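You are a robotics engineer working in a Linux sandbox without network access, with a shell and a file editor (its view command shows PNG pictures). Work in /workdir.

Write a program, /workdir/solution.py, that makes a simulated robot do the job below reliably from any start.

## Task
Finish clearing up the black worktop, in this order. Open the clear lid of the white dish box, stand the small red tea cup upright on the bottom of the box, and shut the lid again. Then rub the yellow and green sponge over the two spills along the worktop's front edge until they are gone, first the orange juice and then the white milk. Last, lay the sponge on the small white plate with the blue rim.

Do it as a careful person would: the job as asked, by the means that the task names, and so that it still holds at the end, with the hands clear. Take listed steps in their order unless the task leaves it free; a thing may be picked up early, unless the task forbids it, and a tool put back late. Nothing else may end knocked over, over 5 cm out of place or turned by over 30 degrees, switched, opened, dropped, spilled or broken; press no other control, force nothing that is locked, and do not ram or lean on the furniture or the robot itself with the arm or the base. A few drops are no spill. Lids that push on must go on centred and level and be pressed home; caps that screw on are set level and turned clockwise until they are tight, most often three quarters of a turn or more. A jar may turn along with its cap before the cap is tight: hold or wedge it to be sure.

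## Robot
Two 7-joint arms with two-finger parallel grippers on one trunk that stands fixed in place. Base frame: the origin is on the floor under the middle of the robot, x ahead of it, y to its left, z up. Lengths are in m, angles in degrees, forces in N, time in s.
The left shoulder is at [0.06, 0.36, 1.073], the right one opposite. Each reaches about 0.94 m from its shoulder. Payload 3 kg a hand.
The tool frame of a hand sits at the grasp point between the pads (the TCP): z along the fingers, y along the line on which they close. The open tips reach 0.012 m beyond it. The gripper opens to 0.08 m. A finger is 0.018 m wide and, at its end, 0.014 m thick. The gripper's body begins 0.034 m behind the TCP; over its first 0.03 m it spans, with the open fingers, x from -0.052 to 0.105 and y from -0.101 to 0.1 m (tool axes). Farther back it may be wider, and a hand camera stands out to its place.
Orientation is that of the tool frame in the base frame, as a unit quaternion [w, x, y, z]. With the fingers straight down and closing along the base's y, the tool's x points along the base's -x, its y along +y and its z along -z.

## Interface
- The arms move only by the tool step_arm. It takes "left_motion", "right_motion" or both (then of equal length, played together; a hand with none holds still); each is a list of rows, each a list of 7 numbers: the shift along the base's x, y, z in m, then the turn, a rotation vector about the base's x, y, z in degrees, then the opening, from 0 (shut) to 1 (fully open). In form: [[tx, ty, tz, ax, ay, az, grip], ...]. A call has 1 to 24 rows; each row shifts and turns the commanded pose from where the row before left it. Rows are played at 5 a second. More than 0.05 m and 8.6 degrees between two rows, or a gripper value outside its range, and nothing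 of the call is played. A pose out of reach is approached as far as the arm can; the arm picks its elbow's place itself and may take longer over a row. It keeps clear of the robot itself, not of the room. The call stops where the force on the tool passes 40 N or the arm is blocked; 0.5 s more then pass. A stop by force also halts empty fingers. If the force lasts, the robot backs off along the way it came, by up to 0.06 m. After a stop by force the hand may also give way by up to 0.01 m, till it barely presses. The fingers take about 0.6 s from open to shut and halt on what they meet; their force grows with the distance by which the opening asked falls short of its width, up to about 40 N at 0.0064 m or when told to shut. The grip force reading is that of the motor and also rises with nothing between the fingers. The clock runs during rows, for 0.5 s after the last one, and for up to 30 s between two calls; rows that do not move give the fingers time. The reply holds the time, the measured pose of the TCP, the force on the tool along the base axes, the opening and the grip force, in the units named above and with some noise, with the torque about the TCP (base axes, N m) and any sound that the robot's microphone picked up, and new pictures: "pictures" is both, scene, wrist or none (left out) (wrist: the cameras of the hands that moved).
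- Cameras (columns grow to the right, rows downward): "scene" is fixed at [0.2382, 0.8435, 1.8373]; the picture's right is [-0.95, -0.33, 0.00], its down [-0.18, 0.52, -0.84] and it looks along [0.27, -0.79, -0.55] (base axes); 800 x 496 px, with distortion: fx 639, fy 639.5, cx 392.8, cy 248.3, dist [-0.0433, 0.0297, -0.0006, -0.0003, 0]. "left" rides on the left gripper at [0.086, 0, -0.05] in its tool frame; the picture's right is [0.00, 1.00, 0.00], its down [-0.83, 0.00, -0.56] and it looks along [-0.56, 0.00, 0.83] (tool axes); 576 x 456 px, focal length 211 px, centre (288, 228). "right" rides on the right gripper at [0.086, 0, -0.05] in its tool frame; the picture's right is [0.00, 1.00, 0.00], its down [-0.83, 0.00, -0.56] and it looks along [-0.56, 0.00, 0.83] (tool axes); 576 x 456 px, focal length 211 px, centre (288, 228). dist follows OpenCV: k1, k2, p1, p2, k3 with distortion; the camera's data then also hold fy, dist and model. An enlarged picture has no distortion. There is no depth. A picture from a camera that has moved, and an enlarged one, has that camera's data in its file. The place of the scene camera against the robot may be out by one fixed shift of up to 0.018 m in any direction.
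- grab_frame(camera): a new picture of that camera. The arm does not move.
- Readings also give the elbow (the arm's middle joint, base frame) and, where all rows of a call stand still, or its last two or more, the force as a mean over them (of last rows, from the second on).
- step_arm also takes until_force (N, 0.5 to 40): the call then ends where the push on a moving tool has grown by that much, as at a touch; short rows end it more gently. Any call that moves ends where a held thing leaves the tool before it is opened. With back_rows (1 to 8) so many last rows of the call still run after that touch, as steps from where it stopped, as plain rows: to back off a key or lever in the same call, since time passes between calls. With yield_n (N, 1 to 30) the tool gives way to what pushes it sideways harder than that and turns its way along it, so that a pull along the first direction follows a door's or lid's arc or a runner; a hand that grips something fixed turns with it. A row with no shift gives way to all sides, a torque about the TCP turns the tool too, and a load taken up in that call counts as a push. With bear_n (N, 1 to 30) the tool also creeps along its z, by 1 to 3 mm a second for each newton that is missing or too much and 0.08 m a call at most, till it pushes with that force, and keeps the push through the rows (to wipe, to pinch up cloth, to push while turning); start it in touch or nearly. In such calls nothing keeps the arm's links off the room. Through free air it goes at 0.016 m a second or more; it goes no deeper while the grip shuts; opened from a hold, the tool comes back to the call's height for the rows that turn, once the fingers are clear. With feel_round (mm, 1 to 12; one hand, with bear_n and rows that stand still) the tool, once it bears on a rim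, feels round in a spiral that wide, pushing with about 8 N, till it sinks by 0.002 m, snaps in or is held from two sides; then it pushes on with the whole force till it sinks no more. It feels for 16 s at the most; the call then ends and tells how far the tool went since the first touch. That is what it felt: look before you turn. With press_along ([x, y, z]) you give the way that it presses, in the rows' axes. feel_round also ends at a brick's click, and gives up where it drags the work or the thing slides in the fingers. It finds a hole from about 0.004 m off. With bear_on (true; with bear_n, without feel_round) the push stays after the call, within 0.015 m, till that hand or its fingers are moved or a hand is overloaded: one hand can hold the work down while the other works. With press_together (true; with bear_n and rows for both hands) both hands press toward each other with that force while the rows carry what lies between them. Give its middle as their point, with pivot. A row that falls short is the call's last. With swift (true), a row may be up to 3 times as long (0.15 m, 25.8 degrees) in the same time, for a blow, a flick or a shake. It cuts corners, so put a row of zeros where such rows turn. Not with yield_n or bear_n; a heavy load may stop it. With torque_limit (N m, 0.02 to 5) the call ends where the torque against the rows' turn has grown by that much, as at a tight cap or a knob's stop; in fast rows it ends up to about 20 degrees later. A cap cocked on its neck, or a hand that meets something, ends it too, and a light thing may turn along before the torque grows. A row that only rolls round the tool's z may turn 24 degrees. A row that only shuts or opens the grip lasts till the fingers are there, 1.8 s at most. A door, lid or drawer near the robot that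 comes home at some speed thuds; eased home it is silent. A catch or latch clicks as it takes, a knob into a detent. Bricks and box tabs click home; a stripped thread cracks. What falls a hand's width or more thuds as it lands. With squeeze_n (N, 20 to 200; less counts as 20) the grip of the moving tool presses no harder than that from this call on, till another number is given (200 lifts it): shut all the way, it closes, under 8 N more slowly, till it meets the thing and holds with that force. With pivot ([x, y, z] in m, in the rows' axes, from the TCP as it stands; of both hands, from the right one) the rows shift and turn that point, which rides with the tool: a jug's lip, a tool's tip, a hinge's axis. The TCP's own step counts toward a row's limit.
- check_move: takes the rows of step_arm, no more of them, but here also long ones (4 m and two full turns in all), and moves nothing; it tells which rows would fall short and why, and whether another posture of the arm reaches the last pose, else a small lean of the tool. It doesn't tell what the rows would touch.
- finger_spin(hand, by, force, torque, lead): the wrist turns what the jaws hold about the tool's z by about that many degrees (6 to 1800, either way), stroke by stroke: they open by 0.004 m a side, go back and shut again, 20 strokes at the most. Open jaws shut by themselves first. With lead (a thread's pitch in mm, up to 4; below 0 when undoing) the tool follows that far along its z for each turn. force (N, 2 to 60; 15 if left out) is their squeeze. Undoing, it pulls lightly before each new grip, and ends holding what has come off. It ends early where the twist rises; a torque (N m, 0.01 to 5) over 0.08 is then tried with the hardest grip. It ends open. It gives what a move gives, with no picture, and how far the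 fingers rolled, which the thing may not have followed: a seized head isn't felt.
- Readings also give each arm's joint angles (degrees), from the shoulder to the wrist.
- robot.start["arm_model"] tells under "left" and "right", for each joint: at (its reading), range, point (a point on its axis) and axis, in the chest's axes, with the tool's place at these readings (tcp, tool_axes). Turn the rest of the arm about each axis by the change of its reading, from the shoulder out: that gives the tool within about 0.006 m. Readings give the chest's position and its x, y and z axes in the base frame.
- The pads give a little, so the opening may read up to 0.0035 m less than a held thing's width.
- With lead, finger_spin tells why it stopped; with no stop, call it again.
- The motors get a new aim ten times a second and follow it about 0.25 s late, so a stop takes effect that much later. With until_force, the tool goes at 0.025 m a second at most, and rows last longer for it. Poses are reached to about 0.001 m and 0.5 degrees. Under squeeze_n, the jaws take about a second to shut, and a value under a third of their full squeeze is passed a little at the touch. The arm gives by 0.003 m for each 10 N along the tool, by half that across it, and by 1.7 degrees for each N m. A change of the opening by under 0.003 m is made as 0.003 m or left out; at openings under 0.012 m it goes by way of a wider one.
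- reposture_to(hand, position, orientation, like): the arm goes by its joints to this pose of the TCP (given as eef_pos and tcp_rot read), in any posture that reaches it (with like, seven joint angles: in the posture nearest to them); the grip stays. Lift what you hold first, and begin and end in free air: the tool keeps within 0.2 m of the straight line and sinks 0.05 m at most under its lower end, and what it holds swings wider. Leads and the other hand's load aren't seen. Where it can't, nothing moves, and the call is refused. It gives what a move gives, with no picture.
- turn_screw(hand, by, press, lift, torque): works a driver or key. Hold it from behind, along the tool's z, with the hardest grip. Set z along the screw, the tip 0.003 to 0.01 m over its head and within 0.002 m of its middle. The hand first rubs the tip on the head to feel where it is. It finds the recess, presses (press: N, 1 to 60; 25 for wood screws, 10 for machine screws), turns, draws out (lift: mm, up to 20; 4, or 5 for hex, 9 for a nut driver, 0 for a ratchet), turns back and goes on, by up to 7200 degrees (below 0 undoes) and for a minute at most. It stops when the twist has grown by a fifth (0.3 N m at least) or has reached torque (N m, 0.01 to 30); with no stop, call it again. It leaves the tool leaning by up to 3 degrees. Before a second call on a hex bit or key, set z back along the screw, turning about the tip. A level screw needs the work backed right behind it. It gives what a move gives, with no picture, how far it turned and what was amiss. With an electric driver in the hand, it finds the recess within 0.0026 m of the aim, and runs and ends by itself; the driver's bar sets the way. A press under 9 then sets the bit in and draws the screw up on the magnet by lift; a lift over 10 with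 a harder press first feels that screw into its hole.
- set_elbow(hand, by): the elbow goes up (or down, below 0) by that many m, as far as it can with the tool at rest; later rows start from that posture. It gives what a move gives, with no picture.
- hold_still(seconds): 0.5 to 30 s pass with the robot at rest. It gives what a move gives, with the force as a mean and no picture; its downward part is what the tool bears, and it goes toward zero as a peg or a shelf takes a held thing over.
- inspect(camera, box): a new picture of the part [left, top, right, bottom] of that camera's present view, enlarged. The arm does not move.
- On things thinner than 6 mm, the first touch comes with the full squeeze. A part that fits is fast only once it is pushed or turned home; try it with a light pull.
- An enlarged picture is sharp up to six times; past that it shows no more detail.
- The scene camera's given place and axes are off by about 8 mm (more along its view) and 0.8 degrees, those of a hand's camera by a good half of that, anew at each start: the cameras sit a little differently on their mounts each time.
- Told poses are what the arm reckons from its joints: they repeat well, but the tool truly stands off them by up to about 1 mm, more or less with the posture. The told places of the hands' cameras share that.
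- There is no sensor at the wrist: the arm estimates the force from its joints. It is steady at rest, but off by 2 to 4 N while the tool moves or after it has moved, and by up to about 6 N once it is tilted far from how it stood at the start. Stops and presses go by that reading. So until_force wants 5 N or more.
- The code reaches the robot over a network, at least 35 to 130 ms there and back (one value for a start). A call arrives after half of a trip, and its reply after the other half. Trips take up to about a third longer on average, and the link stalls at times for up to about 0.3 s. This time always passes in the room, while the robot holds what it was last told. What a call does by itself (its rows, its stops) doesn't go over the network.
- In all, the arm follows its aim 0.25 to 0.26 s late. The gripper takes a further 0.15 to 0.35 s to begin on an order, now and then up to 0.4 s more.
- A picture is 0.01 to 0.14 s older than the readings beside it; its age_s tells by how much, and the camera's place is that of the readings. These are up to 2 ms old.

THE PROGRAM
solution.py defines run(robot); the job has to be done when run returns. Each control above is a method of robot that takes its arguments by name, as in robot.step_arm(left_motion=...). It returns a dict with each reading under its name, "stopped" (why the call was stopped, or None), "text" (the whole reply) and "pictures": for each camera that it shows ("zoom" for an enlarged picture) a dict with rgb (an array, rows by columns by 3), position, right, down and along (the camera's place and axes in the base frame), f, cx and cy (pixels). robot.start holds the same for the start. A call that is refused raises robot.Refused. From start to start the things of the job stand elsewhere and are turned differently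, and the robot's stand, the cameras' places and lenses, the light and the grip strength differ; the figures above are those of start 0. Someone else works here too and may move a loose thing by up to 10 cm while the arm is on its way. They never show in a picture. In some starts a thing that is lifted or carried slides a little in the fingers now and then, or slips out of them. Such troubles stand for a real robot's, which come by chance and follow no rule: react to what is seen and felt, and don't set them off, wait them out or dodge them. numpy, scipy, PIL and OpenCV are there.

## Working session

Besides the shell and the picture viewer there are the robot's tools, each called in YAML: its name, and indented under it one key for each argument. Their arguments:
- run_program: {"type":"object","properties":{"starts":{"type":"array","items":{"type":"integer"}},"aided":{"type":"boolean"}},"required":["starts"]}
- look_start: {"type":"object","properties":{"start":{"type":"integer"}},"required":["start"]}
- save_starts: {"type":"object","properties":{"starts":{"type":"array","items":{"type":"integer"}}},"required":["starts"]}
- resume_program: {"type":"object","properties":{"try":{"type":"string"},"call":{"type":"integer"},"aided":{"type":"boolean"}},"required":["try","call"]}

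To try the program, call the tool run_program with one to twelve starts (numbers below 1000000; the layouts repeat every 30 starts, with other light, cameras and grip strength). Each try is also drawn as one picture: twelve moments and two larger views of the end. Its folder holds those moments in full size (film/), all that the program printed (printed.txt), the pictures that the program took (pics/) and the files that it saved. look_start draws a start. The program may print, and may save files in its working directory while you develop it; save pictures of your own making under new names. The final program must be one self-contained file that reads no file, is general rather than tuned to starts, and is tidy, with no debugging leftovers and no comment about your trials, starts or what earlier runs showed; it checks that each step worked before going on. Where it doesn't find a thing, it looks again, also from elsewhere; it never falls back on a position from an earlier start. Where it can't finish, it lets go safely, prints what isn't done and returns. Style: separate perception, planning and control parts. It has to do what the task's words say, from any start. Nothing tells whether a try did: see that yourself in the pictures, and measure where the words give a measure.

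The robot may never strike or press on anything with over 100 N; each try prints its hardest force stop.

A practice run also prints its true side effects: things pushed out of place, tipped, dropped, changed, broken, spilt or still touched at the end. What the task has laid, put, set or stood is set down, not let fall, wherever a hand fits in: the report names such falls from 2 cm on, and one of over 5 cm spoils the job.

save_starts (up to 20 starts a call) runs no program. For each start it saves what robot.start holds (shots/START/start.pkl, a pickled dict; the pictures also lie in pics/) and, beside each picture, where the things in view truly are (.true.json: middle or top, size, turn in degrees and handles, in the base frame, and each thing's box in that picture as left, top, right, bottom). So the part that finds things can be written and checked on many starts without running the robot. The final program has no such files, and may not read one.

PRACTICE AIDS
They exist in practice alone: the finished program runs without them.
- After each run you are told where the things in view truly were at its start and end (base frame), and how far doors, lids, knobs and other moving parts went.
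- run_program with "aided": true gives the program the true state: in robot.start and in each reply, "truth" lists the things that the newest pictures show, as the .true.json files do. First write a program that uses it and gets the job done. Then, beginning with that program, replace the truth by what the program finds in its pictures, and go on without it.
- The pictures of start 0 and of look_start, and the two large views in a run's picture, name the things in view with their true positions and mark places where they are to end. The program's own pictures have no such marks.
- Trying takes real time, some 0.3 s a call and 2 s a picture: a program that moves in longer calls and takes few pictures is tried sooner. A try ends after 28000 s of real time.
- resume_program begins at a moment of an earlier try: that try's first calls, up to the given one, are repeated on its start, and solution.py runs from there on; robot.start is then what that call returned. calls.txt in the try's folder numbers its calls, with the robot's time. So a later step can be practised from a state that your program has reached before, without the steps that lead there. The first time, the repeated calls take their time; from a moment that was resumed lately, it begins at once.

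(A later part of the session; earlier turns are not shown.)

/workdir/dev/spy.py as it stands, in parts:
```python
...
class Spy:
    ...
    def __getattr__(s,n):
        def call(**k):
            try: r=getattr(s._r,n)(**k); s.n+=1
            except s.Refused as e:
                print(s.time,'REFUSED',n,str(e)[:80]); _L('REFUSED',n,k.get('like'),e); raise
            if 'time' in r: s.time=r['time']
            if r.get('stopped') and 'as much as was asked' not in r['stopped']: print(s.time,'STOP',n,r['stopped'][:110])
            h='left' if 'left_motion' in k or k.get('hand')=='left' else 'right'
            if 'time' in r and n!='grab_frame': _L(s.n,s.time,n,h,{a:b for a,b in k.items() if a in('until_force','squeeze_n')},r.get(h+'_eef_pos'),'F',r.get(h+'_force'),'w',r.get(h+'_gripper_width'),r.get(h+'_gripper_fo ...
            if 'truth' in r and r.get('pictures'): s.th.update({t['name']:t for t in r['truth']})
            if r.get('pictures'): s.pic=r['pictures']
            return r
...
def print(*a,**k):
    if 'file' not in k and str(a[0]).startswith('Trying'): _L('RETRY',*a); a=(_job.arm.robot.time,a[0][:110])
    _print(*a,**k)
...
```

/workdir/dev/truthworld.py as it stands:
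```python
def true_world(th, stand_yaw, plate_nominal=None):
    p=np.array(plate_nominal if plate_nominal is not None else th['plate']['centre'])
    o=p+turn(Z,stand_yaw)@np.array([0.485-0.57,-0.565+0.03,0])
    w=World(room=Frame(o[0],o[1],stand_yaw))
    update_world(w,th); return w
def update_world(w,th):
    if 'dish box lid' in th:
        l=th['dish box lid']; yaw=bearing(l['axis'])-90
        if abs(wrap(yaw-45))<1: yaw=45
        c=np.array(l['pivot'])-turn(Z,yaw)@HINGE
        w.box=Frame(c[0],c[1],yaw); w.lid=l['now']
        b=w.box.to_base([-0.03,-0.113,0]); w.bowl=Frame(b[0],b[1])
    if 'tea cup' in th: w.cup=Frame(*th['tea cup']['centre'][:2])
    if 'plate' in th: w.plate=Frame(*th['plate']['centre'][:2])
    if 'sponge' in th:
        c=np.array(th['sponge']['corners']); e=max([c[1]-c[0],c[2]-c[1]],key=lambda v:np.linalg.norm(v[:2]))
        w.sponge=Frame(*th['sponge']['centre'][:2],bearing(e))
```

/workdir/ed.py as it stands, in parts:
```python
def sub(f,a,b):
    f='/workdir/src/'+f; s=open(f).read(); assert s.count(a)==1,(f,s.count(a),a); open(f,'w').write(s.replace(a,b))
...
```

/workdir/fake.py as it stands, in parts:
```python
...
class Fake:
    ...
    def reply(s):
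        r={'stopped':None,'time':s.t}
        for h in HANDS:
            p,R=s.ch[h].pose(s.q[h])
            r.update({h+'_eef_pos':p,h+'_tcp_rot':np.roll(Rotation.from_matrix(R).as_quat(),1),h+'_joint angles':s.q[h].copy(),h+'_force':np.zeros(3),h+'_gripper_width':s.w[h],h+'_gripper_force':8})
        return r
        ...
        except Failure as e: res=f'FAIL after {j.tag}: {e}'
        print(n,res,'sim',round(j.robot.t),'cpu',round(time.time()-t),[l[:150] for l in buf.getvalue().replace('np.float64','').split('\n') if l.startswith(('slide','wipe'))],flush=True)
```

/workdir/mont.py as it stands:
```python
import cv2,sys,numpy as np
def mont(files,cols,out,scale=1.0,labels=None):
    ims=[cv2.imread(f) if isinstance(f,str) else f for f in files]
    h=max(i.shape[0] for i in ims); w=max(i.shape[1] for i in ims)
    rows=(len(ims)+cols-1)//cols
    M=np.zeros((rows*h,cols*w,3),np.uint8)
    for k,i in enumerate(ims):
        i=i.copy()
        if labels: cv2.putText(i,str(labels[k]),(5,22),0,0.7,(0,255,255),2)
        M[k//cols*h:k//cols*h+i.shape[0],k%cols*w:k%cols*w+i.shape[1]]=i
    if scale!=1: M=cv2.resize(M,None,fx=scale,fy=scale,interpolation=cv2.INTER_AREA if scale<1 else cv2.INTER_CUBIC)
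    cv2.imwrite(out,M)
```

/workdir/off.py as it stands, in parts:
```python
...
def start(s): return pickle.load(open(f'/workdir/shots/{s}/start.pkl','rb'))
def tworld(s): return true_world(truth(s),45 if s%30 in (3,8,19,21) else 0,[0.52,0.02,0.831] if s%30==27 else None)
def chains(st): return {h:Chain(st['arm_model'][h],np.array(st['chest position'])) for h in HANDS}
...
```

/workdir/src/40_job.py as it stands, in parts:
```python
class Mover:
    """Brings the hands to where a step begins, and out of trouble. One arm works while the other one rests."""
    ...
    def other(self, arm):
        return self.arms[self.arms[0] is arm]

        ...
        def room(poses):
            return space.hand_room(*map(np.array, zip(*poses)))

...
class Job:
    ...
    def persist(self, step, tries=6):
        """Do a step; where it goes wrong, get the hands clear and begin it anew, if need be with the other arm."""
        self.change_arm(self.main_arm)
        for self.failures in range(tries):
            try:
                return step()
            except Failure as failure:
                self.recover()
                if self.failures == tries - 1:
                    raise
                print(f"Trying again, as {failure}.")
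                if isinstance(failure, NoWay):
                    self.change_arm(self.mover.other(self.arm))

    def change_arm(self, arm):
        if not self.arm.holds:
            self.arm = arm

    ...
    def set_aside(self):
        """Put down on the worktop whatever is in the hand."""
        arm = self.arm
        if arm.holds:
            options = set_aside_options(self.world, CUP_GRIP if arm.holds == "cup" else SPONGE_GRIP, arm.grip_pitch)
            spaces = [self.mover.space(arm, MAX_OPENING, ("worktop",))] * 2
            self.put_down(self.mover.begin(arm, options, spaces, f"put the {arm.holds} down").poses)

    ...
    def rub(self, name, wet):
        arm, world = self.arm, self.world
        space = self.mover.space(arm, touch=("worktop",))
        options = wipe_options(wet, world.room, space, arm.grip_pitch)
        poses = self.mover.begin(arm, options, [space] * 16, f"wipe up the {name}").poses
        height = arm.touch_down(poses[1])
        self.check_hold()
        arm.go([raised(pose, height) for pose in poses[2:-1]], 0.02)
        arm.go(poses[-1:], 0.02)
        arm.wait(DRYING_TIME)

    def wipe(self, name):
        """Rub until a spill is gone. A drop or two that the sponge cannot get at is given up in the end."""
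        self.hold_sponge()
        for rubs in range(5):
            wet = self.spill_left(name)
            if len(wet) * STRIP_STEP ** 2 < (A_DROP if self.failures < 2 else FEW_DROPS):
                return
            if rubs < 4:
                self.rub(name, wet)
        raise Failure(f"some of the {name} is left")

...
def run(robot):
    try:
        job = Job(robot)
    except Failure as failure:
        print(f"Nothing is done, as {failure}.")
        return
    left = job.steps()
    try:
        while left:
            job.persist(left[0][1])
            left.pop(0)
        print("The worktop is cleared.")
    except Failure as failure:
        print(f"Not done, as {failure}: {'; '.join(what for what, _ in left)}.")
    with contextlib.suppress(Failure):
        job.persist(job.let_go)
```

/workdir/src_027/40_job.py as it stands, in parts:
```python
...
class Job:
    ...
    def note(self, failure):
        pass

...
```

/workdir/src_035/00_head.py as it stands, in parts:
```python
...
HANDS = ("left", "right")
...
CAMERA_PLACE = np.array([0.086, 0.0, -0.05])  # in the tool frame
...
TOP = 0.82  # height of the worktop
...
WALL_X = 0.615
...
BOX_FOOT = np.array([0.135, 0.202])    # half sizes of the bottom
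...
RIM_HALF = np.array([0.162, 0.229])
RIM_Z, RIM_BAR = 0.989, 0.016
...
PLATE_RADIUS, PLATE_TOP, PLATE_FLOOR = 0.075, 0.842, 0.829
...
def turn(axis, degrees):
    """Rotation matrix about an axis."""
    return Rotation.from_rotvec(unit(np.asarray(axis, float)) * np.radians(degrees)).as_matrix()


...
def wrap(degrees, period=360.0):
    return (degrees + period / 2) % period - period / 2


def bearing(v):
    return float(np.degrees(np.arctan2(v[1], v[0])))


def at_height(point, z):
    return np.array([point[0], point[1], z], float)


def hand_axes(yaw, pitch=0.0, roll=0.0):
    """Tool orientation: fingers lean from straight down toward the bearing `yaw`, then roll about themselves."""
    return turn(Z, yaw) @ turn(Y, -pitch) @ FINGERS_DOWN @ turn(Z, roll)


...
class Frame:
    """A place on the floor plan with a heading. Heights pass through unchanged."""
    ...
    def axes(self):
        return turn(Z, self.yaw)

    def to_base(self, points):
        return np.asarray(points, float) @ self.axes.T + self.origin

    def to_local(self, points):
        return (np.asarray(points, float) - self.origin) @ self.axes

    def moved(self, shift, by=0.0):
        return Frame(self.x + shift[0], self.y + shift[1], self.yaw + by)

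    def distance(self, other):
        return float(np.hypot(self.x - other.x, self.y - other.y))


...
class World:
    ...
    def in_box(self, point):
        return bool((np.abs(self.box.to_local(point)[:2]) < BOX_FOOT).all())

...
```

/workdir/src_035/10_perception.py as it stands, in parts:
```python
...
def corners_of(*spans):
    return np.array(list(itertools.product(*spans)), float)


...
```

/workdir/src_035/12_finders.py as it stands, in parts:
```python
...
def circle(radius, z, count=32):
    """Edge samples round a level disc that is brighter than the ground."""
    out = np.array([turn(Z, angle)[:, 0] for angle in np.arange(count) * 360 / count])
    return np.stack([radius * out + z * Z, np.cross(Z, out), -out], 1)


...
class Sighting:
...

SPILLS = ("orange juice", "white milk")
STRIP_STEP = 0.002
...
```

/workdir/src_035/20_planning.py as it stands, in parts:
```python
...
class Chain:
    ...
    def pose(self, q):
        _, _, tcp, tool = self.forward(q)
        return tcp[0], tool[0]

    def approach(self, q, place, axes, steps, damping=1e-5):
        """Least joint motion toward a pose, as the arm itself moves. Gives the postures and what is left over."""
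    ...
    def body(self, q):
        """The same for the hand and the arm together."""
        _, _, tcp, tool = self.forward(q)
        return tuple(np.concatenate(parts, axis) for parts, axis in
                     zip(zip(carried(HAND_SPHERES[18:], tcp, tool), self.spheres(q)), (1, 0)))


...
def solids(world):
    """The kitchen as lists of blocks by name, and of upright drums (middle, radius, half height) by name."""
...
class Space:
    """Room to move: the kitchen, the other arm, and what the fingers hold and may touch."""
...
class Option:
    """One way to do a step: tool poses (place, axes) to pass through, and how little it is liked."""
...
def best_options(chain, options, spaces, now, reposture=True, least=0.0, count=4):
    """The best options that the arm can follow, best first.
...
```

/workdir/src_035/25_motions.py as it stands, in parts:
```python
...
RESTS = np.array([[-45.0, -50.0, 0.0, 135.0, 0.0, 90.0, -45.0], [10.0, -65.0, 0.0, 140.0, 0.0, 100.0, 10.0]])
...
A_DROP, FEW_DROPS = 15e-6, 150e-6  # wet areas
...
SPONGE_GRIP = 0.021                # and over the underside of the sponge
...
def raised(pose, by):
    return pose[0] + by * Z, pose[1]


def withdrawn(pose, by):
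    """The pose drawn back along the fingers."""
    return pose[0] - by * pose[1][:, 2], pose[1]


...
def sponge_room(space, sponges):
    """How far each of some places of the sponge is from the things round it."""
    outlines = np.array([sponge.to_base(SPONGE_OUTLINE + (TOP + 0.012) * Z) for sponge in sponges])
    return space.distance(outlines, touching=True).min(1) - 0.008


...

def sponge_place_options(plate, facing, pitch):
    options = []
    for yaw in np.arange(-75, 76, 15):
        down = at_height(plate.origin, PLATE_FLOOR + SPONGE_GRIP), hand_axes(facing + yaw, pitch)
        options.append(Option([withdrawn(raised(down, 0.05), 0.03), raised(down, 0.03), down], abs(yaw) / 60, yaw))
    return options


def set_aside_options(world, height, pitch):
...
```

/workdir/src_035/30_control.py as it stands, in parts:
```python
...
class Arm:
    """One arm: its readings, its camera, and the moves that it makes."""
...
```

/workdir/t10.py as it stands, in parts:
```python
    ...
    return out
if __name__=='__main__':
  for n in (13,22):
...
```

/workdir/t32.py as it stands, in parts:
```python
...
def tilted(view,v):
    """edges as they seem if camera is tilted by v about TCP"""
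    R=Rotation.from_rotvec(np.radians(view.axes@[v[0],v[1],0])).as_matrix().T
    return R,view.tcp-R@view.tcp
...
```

```bash
cd /workdir && cat ed.py && python3 - <<'E'
from ed import *
sub('src/25_motions.py','''def sponge_place_options(plate, facing, pitch):
    options = []
    for yaw in np.arange(-75, 76, 15):
        down = at_height(plate.origin, PLATE_FLOOR + SPONGE_GRIP), hand_axes(facing + yaw, pitch)
        options.append(Option([withdrawn(raised(down, 0.05), 0.03), raised(down, 0.03), down], abs(yaw) / 60, yaw))
    return options
''','''def sponge_place_options(plate, facing, pitch):
    """Poses over the plate and down on it. Where the arm has to fold far, the sponge may come down a little tilted."""
    options = []
    for yaw, less in itertools.product(np.arange(-75, 76, 15), (0, 4, 8, 12)):
        down = at_height(plate.origin, PLATE_FLOOR + SPONGE_GRIP), hand_axes(facing + yaw, pitch - less)
        options.append(Option([withdrawn(raised(down, 0.05), 0.03), raised(down, 0.03), down], abs(yaw) / 60 + less / 6))
    return options
''')
sub('src/40_job.py','''                if isinstance(failure, NoWay):
                    self.change_arm(self.mover.other(self.arm))
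''','''                if isinstance(failure, NoWay):
                    if self.failures > 1:
                        with contextlib.suppress(Failure):
                            self.set_aside()
                    self.change_arm(self.mover.other(self.arm))
''')
sub('src/40_job.py','(A_DROP if self.failures < 2 else FEW_DROPS)','(A_DROP if rubs < 3 and self.failures < 2 else FEW_DROPS)')
E
cat > dry.py <<'E'
"""dry run of the whole job: kinematic robot, perception returns the belief"""
from off import *
import sys,io,types
class Fake:
    class Refused(Exception): pass
    def __init__(s,n):
        s.start=start(n); s.ch=chains(s.start); s.q={h:np.array(s.start[h+'_joint angles'],float) for h in HANDS}; s.w={h:0.08 for h in HANDS}; s.t=0
        s.cmd={h:s.ch[h].pose(s.q[h]) for h in HANDS}; s.held={h:0 for h in HANDS}; s.start.update(s.reply())
    def reply(s):
        r={'stopped':None,'time':s.t}
        for h in HANDS:
            p,R=s.ch[h].pose(s.q[h])
            r.update({h+'_eef_pos':p,h+'_tcp_rot':np.roll(Rotation.from_matrix(R).as_quat(),1),h+'_joint angles':s.q[h].copy(),h+'_force':np.zeros(3),h+'_gripper_width':s.w[h],h+'_gripper_force':8})
        return r
    def step_arm(s,until_force=None,squeeze_n=None,**k):
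        stop=until_force in (5,6)
        for h in HANDS:
            rows=k.get(h+'_motion',[])
            if until_force==5: rows=rows[:int(round(len(rows)*0.625))]
            for r in rows:
                p,R=s.cmd[h]; s.cmd[h]=p+r[:3],Rotation.from_rotvec(np.radians(r[3:6])).as_matrix()@R; s.t+=0.2
                if squeeze_n: s.held[h]=0.052 if squeeze_n==20 and r[6]==0 else 0.04 if squeeze_n==20 else 0.008
                if r[6]*0.08>s.held[h]: s.held[h]=0
                s.w[h]=max(r[6]*0.08,s.held[h])
                s.q[h]=s.ch[h].approach(s.q[h][None],s.cmd[h][0],s.cmd[h][1][None],3)[0][0]
        s.t+=0.5; r=s.reply()
        if stop: r['stopped']='force'
        return r
    def reposture_to(s,hand,position,orientation,like):
        s.t+=1+np.abs(s.q[hand]-like).max()/40; s.q[hand]=np.array(like); s.cmd[hand]=s.ch[hand].pose(s.q[hand]); return s.reply()
    def hold_still(s,seconds): s.t+=seconds; return s.reply()
Camera=lambda *a: None
Arm.view=lambda arm: types.SimpleNamespace(place=arm.pose[0]+arm.pose[1]@CAMERA_PLACE)
T=J=None
def first_sight(robot,arms): return replace(T,bowl=None,spills={})
refine_room=lambda v,room,*a: room
refine_box=lambda v,box,*a: box
find_lid=lambda v,box: J.world.lid
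scan_tab=lambda v,box,a: (box,a,1.0)
fit_tab=lambda v,box,a,*k: (box,a,1.0)
find_bowl=lambda v,box: Frame(*box.to_base([-0.03,-0.113,0])[:2])
find_plate=lambda v,room: T.plate
find_cup=lambda v,w,stance=None: Sighting(w.cup,'upright',0.0003)
find_sponge=lambda v,w: w.sponge and Sighting(w.sponge,'flat',0.0003)
find_spill=lambda v,w,name: T.spills[name]
find_rest=lambda v,w,name: T.spills[name] if name not in J.rubbed else np.zeros((0,3))
_begin=Mover.begin
def begin(m,arm,options,spaces,what,least=0.0):
    o=_begin(m,arm,options,spaces,what,least); J.log.append((what,arm.name,round(o.cost,1),round(o.clearance,3),o.note))
    if what.startswith('wipe up the '): J.rubbed.add(what[12:])
    return o
Mover.begin=begin
def spills(w):
    el=lambda cx,cy,a,b: w.room.to_base([(x,y,TOP) for x in np.arange(0,0.2,0.003) for y in np.arange(0,0.5,0.003) if ((x-cx)/a)**2+((y-cy)/b)**2<1])
    return {'orange juice':el(0.074,0.158,0.047,0.053),'white milk':el(0.07,0.381,0.046,0.062)}
def dry(n,w,verbose=False):
    global T,J
    T=w; w.spills=spills(w); robot=Fake(n); buf=io.StringIO(); t=time.process_time(); init=Job.__init__
    def ji(s,r):
        global J
        J=s; s.log=[]; s.rubbed=set(); init(s,r)
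    Job.__init__=ji
    with contextlib.redirect_stdout(buf): run(robot)
    Job.__init__=init
    out=buf.getvalue().strip().split('\n')
    hard=[(a,b[0],c)+((round(e[1],2),) if a.startswith('wipe') else ()) for a,b,c,d,e in J.log if c>6.5 or verbose or a.startswith('wipe') and e[1]>0.02]
    return ('ok' if out[-1].startswith('The work') else 'FAIL')+f' sim {robot.t:.0f} cpu {time.process_time()-t:.0f} {[o[16:90] for o in out[:-1]][:4]} {out[-1] if not out[-1].startswith("The work") else ""} {hard}'.replace('np.float64','')
def clear(w):
    """no two things overlap"""
    blocks,drums=solids(w); oth=(np.full((1,3),9.),np.zeros(1))
    ring=lambda f,r,z: f.to_base(circle(r,TOP+z)[:,0])
    ok=Space(replace(w,cup=None,bowl=None),oth).distance(ring(w.cup,0.03,0.044)).min()>0.002 and not w.in_box(w.cup.origin) and w.room.to_local(w.cup.origin)[0]>0.02
    ok&=sponge_room(Space(replace(w,sponge=None,bowl=None),oth,touch=('worktop',)),[w.sponge])[0]>0 and not w.in_box(w.sponge.origin)
    ok&=Space(replace(w,plate=None,bowl=None),oth).distance(ring(w.plate,0.075,0.021)).min()>0.001 and w.room.to_local(w.plate.origin)[0]>0.05
    rim=w.box.to_base(corners_of(*np.outer(RIM_HALF,(-1,1)),[RIM_Z])); l=w.room.to_local(rim)
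    foot=w.room.to_local(w.box.to_base(corners_of(*np.outer(BOX_FOOT,(-1,1)),[TOP])))
    ok&=l[:,0].max()<WALL_X and foot[:,0].min()>0.125 and not ((l[:,0]>0.31)&(l[:,1]<-0.015)).any() and foot[:,1].max()<0.615
    return ok
def random_world(seed,moved=True):
    rng=np.random.default_rng(seed); U=rng.uniform
    while True:
        n=int(rng.choice([k for k in range(30) if k not in (9,25,27)])); w=tworld(n); F=lambda x,y,a=0: Frame(*w.room.to_base([x,y,0])[:2],w.room.yaw+a)
        w.cup=F(U(0.03,0.1),U(0.255,0.295) if U()<0.8 else U(0.03,0.06)); w.sponge=F(U(0.2,0.4),U(0.51,0.57),U(-90,90)); what=''
        if moved:
            what=rng.choice(['cup','sponge','plate','box'])
            for _ in range(50):
                v=replace(w); a=U(0,360); f=getattr(w,what); setattr(v,what,f.moved(turn(Z,a)[:2,0]*U(0.03,0.1),U(-10,10)))
                if clear(v): w=v; break
        if clear(w): return n,w,what
if __name__=='__main__':
    for seed in range(int(sys.argv[1]),int(sys.argv[2])):
        n,w,what=random_world(seed,seed%3>0); L=lambda f: (*w.room.to_local(f.origin)[:2].round(3).tolist(),round(wrap(f.yaw-w.room.yaw)))
        print(seed,n,what,what and L(getattr(w,what)),dry(n,w),flush=True)
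E
export OMP_NUM_THREADS=1 OPENBLAS_NUM_THREADS=1; time python3 dry.py 0 3
```

```text
def sub(f,a,b):
    f='/workdir/src/'+f; s=open(f).read(); assert s.count(a)==1,(f,s.count(a),a); open(f,'w').write(s.replace(a,b))
def between(f,a,b,new):
    f='/workdir/src/'+f; s=open(f).read(); i=s.index(a); j=s.index(b,i+1) if b else len(s); open(f,'w').write(s[:i]+new+s[j:])Traceback (most recent call last):
  File "<stdin>", line 2, in <module>
  File "/workdir/ed.py", line 2, in sub
    f='/workdir/src/'+f; s=open(f).read(); assert s.count(a)==1,(f,s.count(a),a); open(f,'w').write(s.replace(a,b))
                           ~~~~^^^
FileNotFoundError: [Errno 2] No such file or directory: '/workdir/src/src/25_motions.py'
Traceback (most recent call last):
  File "/workdir/dry.py", line 93, in <module>
    print(seed,n,what,what and L(getattr(w,what)),dry(n,w),flush=True)
                                                  ~~~^^^^^
  File "/workdir/dry.py", line 63, in dry
    with contextlib.redirect_stdout(buf): run(robot)
                                          ~~~^^^^^^^
  File "/workdir/src/40_job.py", line 509, in run
    job.persist(left[0][1])
    ~~~~~~~~~~~^^^^^^^^^^^^
  File "/workdir/src/40_job.py", line 112, in persist
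    return step()
  File "/workdir/src/40_job.py", line 253, in open_lid
    self.survey()
    ~~~~~~~~~~~^^
  File "/workdir/src/40_job.py", line 150, in survey
    world.room = refine_room([view], world.room)
                 ~~~~~~~~~~~^^^^^^^^^^^^^^^^^^^^
  File "/workdir/src/12_finders.py", line 66, in refine_room
    return fit_frame(views, lambda _: edges, room, (0.004, 0.004, 0.2), (7, 4, 2))[0]
           ~~~~~~~~~^^^^^^^^^^^^^^^^^^^^^^^^^^^^^^^^^^^^^^^^^^^^^^^^^^^^^^^^^^^^^^
  File "/workdir/src/12_finders.py", line 51, in fit_frame
    samples = {view: edges(view) for view in views}
               ^^^^^^^^^^^^^^^^^
TypeError: unhashable type: 'types.SimpleNamespace'

real	0m4.788s
user	0m4.360s
sys	0m0.393s
```

```bash
cd /workdir && python3 - <<'E'
from ed import *
sub('25_motions.py','''def sponge_place_options(plate, facing, pitch):
    options = []
    for yaw in np.arange(-75, 76, 15):
        down = at_height(plate.origin, PLATE_FLOOR + SPONGE_GRIP), hand_axes(facing + yaw, pitch)
        options.append(Option([withdrawn(raised(down, 0.05), 0.03), raised(down, 0.03), down], abs(yaw) / 60, yaw))
    return options
''','''def sponge_place_options(plate, facing, pitch):
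    """Poses over the plate and down on it. Where the arm has to fold far, the sponge may come down a little tilted."""
    options = []
    for yaw, less in itertools.product(np.arange(-75, 76, 15), (0, 4, 8, 12)):
        down = at_height(plate.origin, PLATE_FLOOR + SPONGE_GRIP), hand_axes(facing + yaw, pitch - less)
        options.append(Option([withdrawn(raised(down, 0.05), 0.03), raised(down, 0.03), down], abs(yaw) / 60 + less / 6))
    return options
''')
sub('40_job.py','''                if isinstance(failure, NoWay):
                    self.change_arm(self.mover.other(self.arm))
''','''                if isinstance(failure, NoWay):
                    if self.failures > 1:
                        with contextlib.suppress(Failure):
                            self.set_aside()
                    self.change_arm(self.mover.other(self.arm))
''')
sub('40_job.py','(A_DROP if self.failures < 2 else FEW_DROPS)','(A_DROP if rubs < 3 and self.failures < 2 else FEW_DROPS)')
E
sed -i "s|^from off import \*|exec(open('/workdir/off.py').read())|" dry.py
export OMP_NUM_THREADS=1 OPENBLAS_NUM_THREADS=1; time python3 dry.py 0 3
```

```text
0 23   ok sim 238 cpu 26 []  []
1 13 plate (0.086, 0.467, -3) ok sim 231 cpu 18 []  [('swing the lid', 'r', 6.6), ('wipe up the white milk', 'r', 16.3, (0.52))]
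2 23 sponge (0.283, 0.538, -58) ok sim 220 cpu 24 []  []
real	1m8.438s
user	1m6.328s
sys	0m2.073s
```

```bash
cd /workdir && export OMP_NUM_THREADS=1 OPENBLAS_NUM_THREADS=1; (timeout 1500 python3 dry.py 3 50 > v/dryA.txt 2>&1 &) ; (timeout 1500 python3 dry.py 50 100 > v/dryB.txt 2>&1 &) ; sleep 570; cat v/dryA.txt v/dryB.txt | cut -c1-330
```

```text
3 22   ok sim 234 cpu 23 []  []
4 20 box (0.278, 0.267, 0) FAIL sim 275 cpu 28 [' the right arm has no way to wipe up the white milk.', ' the right arm has no way to wipe up the white milk.', ' the right arm has no way to wipe up the white milk.', ' no hand can bring the sponge within reach.'] Not done, as no hand can bring the sponge within reach: wipe up the
5 19 box (0.334, 0.214, 10) ok sim 262 cpu 27 []  []
6 13   ok sim 243 cpu 18 []  [('swing the lid', 'r', 6.6)]
7 28 plate (0.069, 0.582, -5) ok sim 250 cpu 19 []  []
8 20 sponge (0.348, 0.56, -12) ok sim 238 cpu 19 []  []
9 24   ok sim 228 cpu 17 []  []
10 21 box (0.386, 0.241, -7) ok sim 276 cpu 22 []  []
11 3 cup (0.067, 0.322, 3) ok sim 223 cpu 19 []  []
12 17   ok sim 251 cpu 21 []  []
13 26 box (0.399, 0.232, 10) ok sim 296 cpu 25 [" the right arm has no way to take the lid's tab."]  []
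14 4 box (0.345, 0.238, 7) ok sim 295 cpu 25 []  []
15 28   ok sim 246 cpu 25 []  []
16 15 plate (0.105, 0.509, 6) ok sim 249 cpu 25 []  [('wipe up the white milk', 'r', 5.1, (0.1))]
17 21 box (0.344, 0.244, -1) ok sim 267 cpu 28 []  []
18 26   ok sim 250 cpu 24 []  []
19 16 sponge (0.212, 0.541, 59) ok sim 246 cpu 24 []  []
20 26 sponge (0.36, 0.508, -73) ok sim 225 cpu 22 []  []
21 8   ok sim 231 cpu 25 []  []
22 21 sponge (0.284, 0.537, 64) ok sim 228 cpu 20 []  []
23 0 plate (0.101, 0.614, -1) FAIL sim 289 cpu 33 [' the right arm has no way to lay the sponge down.', ' the right arm has no way to lay the sponge down.', ' the right arm has no way to lay the sponge down.', ' no hand can bring the sponge within reach.'] Not done, as no hand can bring the sponge within reach: lay the sponge on
24 11   ok sim 251 cpu 27 []  []
25 14 cup (0.039, 0.232, -5) ok sim 249 cpu 25 []  []
50 22 box (0.363, 0.225, -3) ok sim 313 cpu 30 [" the right arm has no way to take the lid's tab.", ' the left arm has no way to swing the lid.', " the right arm has no way to take the lid's tab."]  []
51 11   ok sim 263 cpu 29 []  []
52 29 plate (0.132, 0.54, 9) ok sim 236 cpu 27 []  []
53 21 cup (0.106, 0.337, 2) ok sim 230 cpu 16 []  []
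54 8   ok sim 237 cpu 19 []  []
55 29 box (0.338, 0.219, 0) ok sim 286 cpu 22 []  []
56 10 plate (0.155, 0.549, 8) ok sim 259 cpu 18 []  []
57 1   ok sim 246 cpu 16 []  []
58 14 sponge (0.412, 0.57, -27) ok sim 250 cpu 21 []  []
59 22 plate (0.122, 0.529, 9) ok sim 239 cpu 19 []  []
60 4   ok sim 252 cpu 22 []  []
61 12 sponge (0.328, 0.556, 93) ok sim 249 cpu 22 []  []
62 13 plate (0.1, 0.507, -6) ok sim 240 cpu 20 []  [('swing the lid', 'r', 6.6), ('wipe up the white milk', 'r', 6.0, (0.12))]
63 13   ok sim 239 cpu 19 []  [('swing the lid', 'r', 6.6)]
64 14 box (0.398, 0.258, 1) ok sim 295 cpu 30 []  []
65 4 cup (0.105, 0.275, -10) ok sim 224 cpu 22 []  []
66 28   ok sim 222 cpu 24 []  []
67 22 sponge (0.297, 0.564, -26) ok sim 231 cpu 23 []  []
68 14 sponge (0.323, 0.54, -73) ok sim 219 cpu 22 []  []
69 1   ok sim 240 cpu 24 []  []
70 18 sponge (0.433, 0.539, -58) ok sim 252 cpu 24 []  []
71 28 sponge (0.262, 0.581, -5) ok sim 231 cpu 26 []  []
72 28   ok sim 250 cpu 27 []  []
73 23 sponge (0.277, 0.53, 63) ok sim 241 cpu 27 []  []
```

View /workdir/shots/9/pics/000_scene.png

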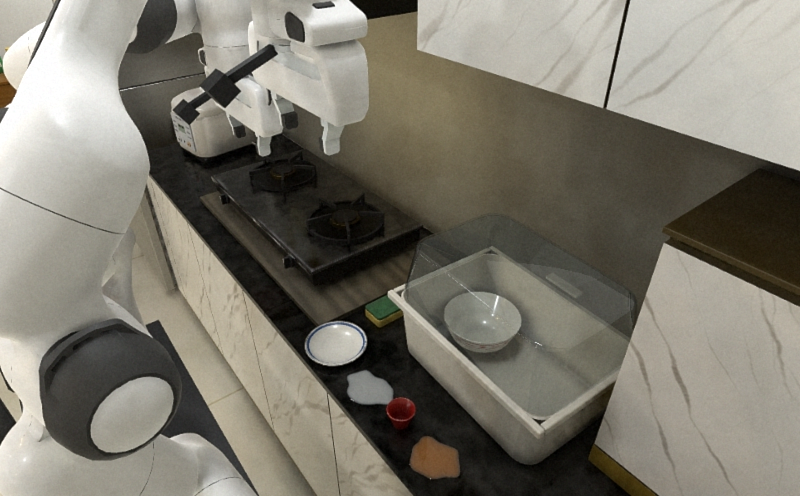

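```bash
cd /workdir && sleep 400; tail -n +24 v/dryA.txt | grep -v '\[\]  \[\]' | cut -c1-330;  tail -n +25 v/dryB.txt | grep -v '\[\]  \[\]' | cut -c1-330; wc -l v/dry?.txt; cat > t38.py <<'E'
exec(open('/workdir/off.py').read())
import sys
def rim_grips():
    out=[]
    for axis,sign in itertools.product((0,1),(-1,1)):
        n=sign*np.eye(3)[axis]; along=np.eye(3)[1-axis]; H=RIM_HALF[1-axis]-0.012
        for t in np.linspace(-H,H,7 if axis==0 else 5):
            if axis==0 and sign<0 and abs(t)<0.06: continue
            for off in (-30,0,30):
                out.append((n*(RIM_HALF[axis]+0.002*abs(off)/30)+t*along+(RIM_Z-RIM_BAR/2)*Z,bearing(-n)+off,abs(off)/30))
    for sx,sy in itertools.product((-1,1),(-1,1)):
        for off in (-25,0,25):
            out.append((np.array([sx*(RIM_HALF[0]-0.003),sy*(RIM_HALF[1]-0.003),RIM_Z-RIM_BAR/2]),bearing([-sx,-sy])+off,0))
    return out
n=int(sys.argv[1]); span=int(sys.argv[2]); st=start(n); C=chains(st); w=tworld(n); w.cup=None; w.bowl=None
oth={h:tuple(a[0] if a.ndim==3 else a for a in C['left' if h=='right' else 'right'].body(RESTS[0])) for h in HANDS}
c=w.room.to_base([0.31,0.28,0])
for psi in range(0,180,15):
    boxes=[Frame(c[0],c[1],w.room.yaw+psi+k) for k in np.linspace(0,span,4)]; print('yaw',psi,'->',psi+span)
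    for h in HANDS:
        opts=[]; t=time.time()
        for (p,yaw,cost),pitch,roll in itertools.product(rim_grips(),(72,86),(-90,90)):
            poses=[(b.to_base(p),hand_axes(b.yaw+yaw,pitch,roll)) for b in boxes]
            if (poses[1][1][:,2]@w.room.axes[:,0])<-0.2: continue
            opts.append(Option([withdrawn(poses[0],0.04)]+poses+[withdrawn(poses[-1],0.04)],cost,(p,yaw,pitch,roll)))
        sp=[Space(replace(w,box=b),oth[h],0.036,('rim','lid','box')) for b in boxes[:1]+boxes+boxes[-1:]]
        # the box moves along, so only its end places count
        sp=[sp[0],sp[0]]+[Space(replace(w,box=b.moved((5,5))),oth[h],0.036) for b in boxes[1:]]+[sp[-1]]
        best=best_options(C[h],opts,sp,RESTS[0],count=3000); seen={}
        for o in best: seen.setdefault(round(bearing(w.room.to_local(o.poses[1][0])-[0.31,0.28,0])%360),(round(o.cost,1),o.note[2]))
        print('   ',h,len(opts),f'{time.time()-t:.1f}s',dict(sorted(seen.items())),flush=True)
E
OMP_NUM_THREADS=1 python3 t38.py 9 30
```

```text
32 17 plate (0.095, 0.473, 0) ok sim 226 cpu 25 []  [('wipe up the white milk', 'r', 13.8, (0.44))]
35 2 sponge (0.235, 0.472, 1) FAIL sim 167 cpu 21 [' no hand can bring the sponge within reach.', ' no hand can bring the sponge within reach.', ' no hand can bring the sponge within reach.', ' no hand can bring the sponge within reach.'] Not done, as no hand can bring the sponge within reach: wipe up the orange juice; wipe up t
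43 14 plate (0.08, 0.594, -1) FAIL sim 327 cpu 40 [' the right arm has no way to lay the sponge down.', ' the right arm has no way to lay the sponge down.', ' the right arm has no way to lay the sponge down.', ' no hand can bring the sponge within reach.'] Not done, as no hand can bring the sponge within reach: lay the sponge on
76 16 box (0.318, 0.262, -4) ok sim 284 cpu 35 [' no hand can bring the sponge within reach.', ' the left arm has no way to wipe up the orange juice.', ' the left arm has no way to wipe up the orange juice.']  []
79 2 box (0.279, 0.256, 2) FAIL sim 280 cpu 25 [' the right arm has no way to wipe up the white milk.', ' the right arm has no way to wipe up the white milk.', ' the right arm has no way to wipe up the white milk.', ' no hand can bring the sponge within reach.'] Not done, as no hand can bring the sponge within reach: wipe up the
80 26 plate (0.113, 0.492, 2) ok sim 252 cpu 23 []  [('wipe up the white milk', 'r', 7.9, (0.19))]
89 24 plate (0.058, 0.492, -6) ok sim 243 cpu 28 []  [('wipe up the white milk', 'r', 9.5, (0.28))]
92 13 plate (0.07, 0.563, 0) ok sim 223 cpu 21 []  [('swing the lid', 'r', 6.6)]
  42 v/dryA.txt
  43 v/dryB.txt
  85 total
yaw 0 -> 30
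    left 180 0.5s {127: (1.0, 72), 138: (1.0, 72), 156: (1.4, 72)}
    right 180 0.6s {90: (2.4, 72), 108: (2.3, 72), 123: (1.9, 72), 125: (1.0, 72), 127: (2.2, 72), 139: (3.2, 72), 204: (3.0, 72), 221: (2.3, 72)}
yaw 15 -> 45
    left 180 0.5s {105: (3.2, 72), 123: (2.2, 72), 138: (3.5, 72), 140: (1.0, 72), 142: (1.0, 72), 154: (3.5, 72), 171: (3.2, 72)}
    right 180 0.6s {72: (2.6, 72), 87: (2.4, 72), 105: (2.2, 72), 123: (1.1, 72), 138: (0.9, 72), 140: (1.3, 86), 154: (4.5, 72), 171: (4.7, 86), 219: (2.0, 72), 237: (3.8, 72)}
yaw 30 -> 60
    left 180 0.6s {155: (1.0, 72), 157: (2.3, 72)}
    right 180 0.7s {87: (2.5, 72), 102: (1.5, 72), 120: (1.0, 72), 138: (1.0, 72), 153: (2.2, 72), 157: (4.0, 72), 169: (2.4, 72), 186: (3.7, 86), 234: (1.2, 72)}
yaw 45 -> 75
    left 188 0.4s {69: (2.9, 72), 86: (3.1, 72), 117: (4.1, 72), 135: (2.8, 72), 153: (2.2, 72), 168: (2.3, 72), 170: (1.3, 72)}
    right 188 0.6s {102: (1.8, 72), 117: (1.0, 72), 135: (1.1, 72), 153: (2.1, 72), 168: (3.2, 86), 172: (2.2, 86), 184: (1.8, 72), 201: (1.0, 86)}
yaw 60 -> 90
    left 188 0.6s {60: (2.8, 72), 101: (5.0, 72), 117: (2.4, 72), 132: (2.1, 72), 150: (2.2, 72), 168: (2.0, 72), 183: (1.2, 72)}
    right 188 0.7s {115: (1.0, 72), 117: (1.1, 72), 132: (1.6, 72), 150: (2.4, 72), 187: (1.8, 72), 198: (0.7, 72), 216: (1.0, 86)}
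yaw 75 -> 105
    left 188 0.7s {75: (1.0, 72), 99: (0.9, 72), 117: (0.8, 72), 128: (1.6, 72), 132: (1.9, 72), 147: (1.4, 72), 165: (1.0, 72)}
    right 188 0.7s {99: (2.4, 72), 116: (2.3, 72), 128: (2.0, 72), 130: (0.9, 72), 132: (2.4, 72), 147: (3.2, 72), 165: (3.8, 72), 214: (3.3, 72)}
yaw 90 -> 120
    left 192 0.5s {66: (1.0, 72), 90: (1.6, 72), 145: (1.8, 72), 147: (1.0, 72), 162: (1.1, 72), 180: (4.4, 72)}
    right 192 0.7s {66: (2.4, 72), 90: (2.3, 72), 114: (1.3, 72), 131: (2.2, 72), 132: (1.1, 72), 143: (1.0, 72), 145: (1.0, 72)}
yaw 105 -> 135
    left 196 0.7s {52: (2.6, 72), 81: (2.1, 72), 105: (2.1, 72), 129: (2.1, 72), 146: (2.7, 72), 158: (4.3, 72), 160: (1.3, 72), 162: (2.2, 72), 177: (3.1, 72)}
    right 196 0.7s {64: (2.5, 72), 81: (2.4, 72), 105: (1.1, 72), 129: (1.0, 72), 146: (2.3, 72), 147: (0.9, 72), 158: (1.0, 86), 228: (2.5, 72)}
yaw 120 -> 150
    left 196 0.4s {79: (2.9, 72), 96: (3.1, 72), 161: (3.7, 72), 173: (2.7, 72), 175: (1.3, 72)}
    right 196 0.7s {67: (2.6, 72), 78: (1.2, 72), 79: (2.5, 72), 96: (1.1, 72), 120: (1.0, 72), 144: (1.0, 72), 161: (2.1, 72), 162: (1.5, 86), 173: (2.1, 72), 192: (2.3, 86), 210: (3.1, 72)}
yaw 135 -> 165
    left 192 0.4s {111: (3.3, 72), 135: (2.7, 72), 159: (2.2, 72), 176: (2.3, 72)}
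    right 192 0.6s {82: (2.0, 72), 93: (1.0, 72), 111: (1.0, 72), 135: (1.0, 72), 159: (1.1, 72), 176: (2.1, 72), 177: (2.8, 72), 188: (3.1, 86), 192: (1.8, 72), 207: (4.2, 72)}
yaw 150 -> 180
    left 192 0.5s {60: (2.7, 72), 97: (2.8, 72), 109: (2.2, 72), 126: (2.3, 72), 150: (2.3, 72), 174: (2.1, 72), 192: (1.4, 72)}
    right 192 0.4s {97: (1.2, 72), 108: (1.2, 72), 109: (2.2, 72), 126: (2.0, 72), 150: (2.1, 72), 174: (2.1, 72), 191: (2.2, 72), 203: (4.0, 72), 222: (5.2, 72)}
yaw 165 -> 195
    left 188 0.4s {75: (1.9, 72), 112: (2.2, 72), 123: (2.0, 72), 124: (2.1, 72), 141: (1.4, 72), 165: (1.1, 72)}
    right 188 0.4s {110: (1.0, 72), 112: (2.0, 72), 124: (2.2, 72), 141: (2.2, 72), 165: (2.6, 72)}
```

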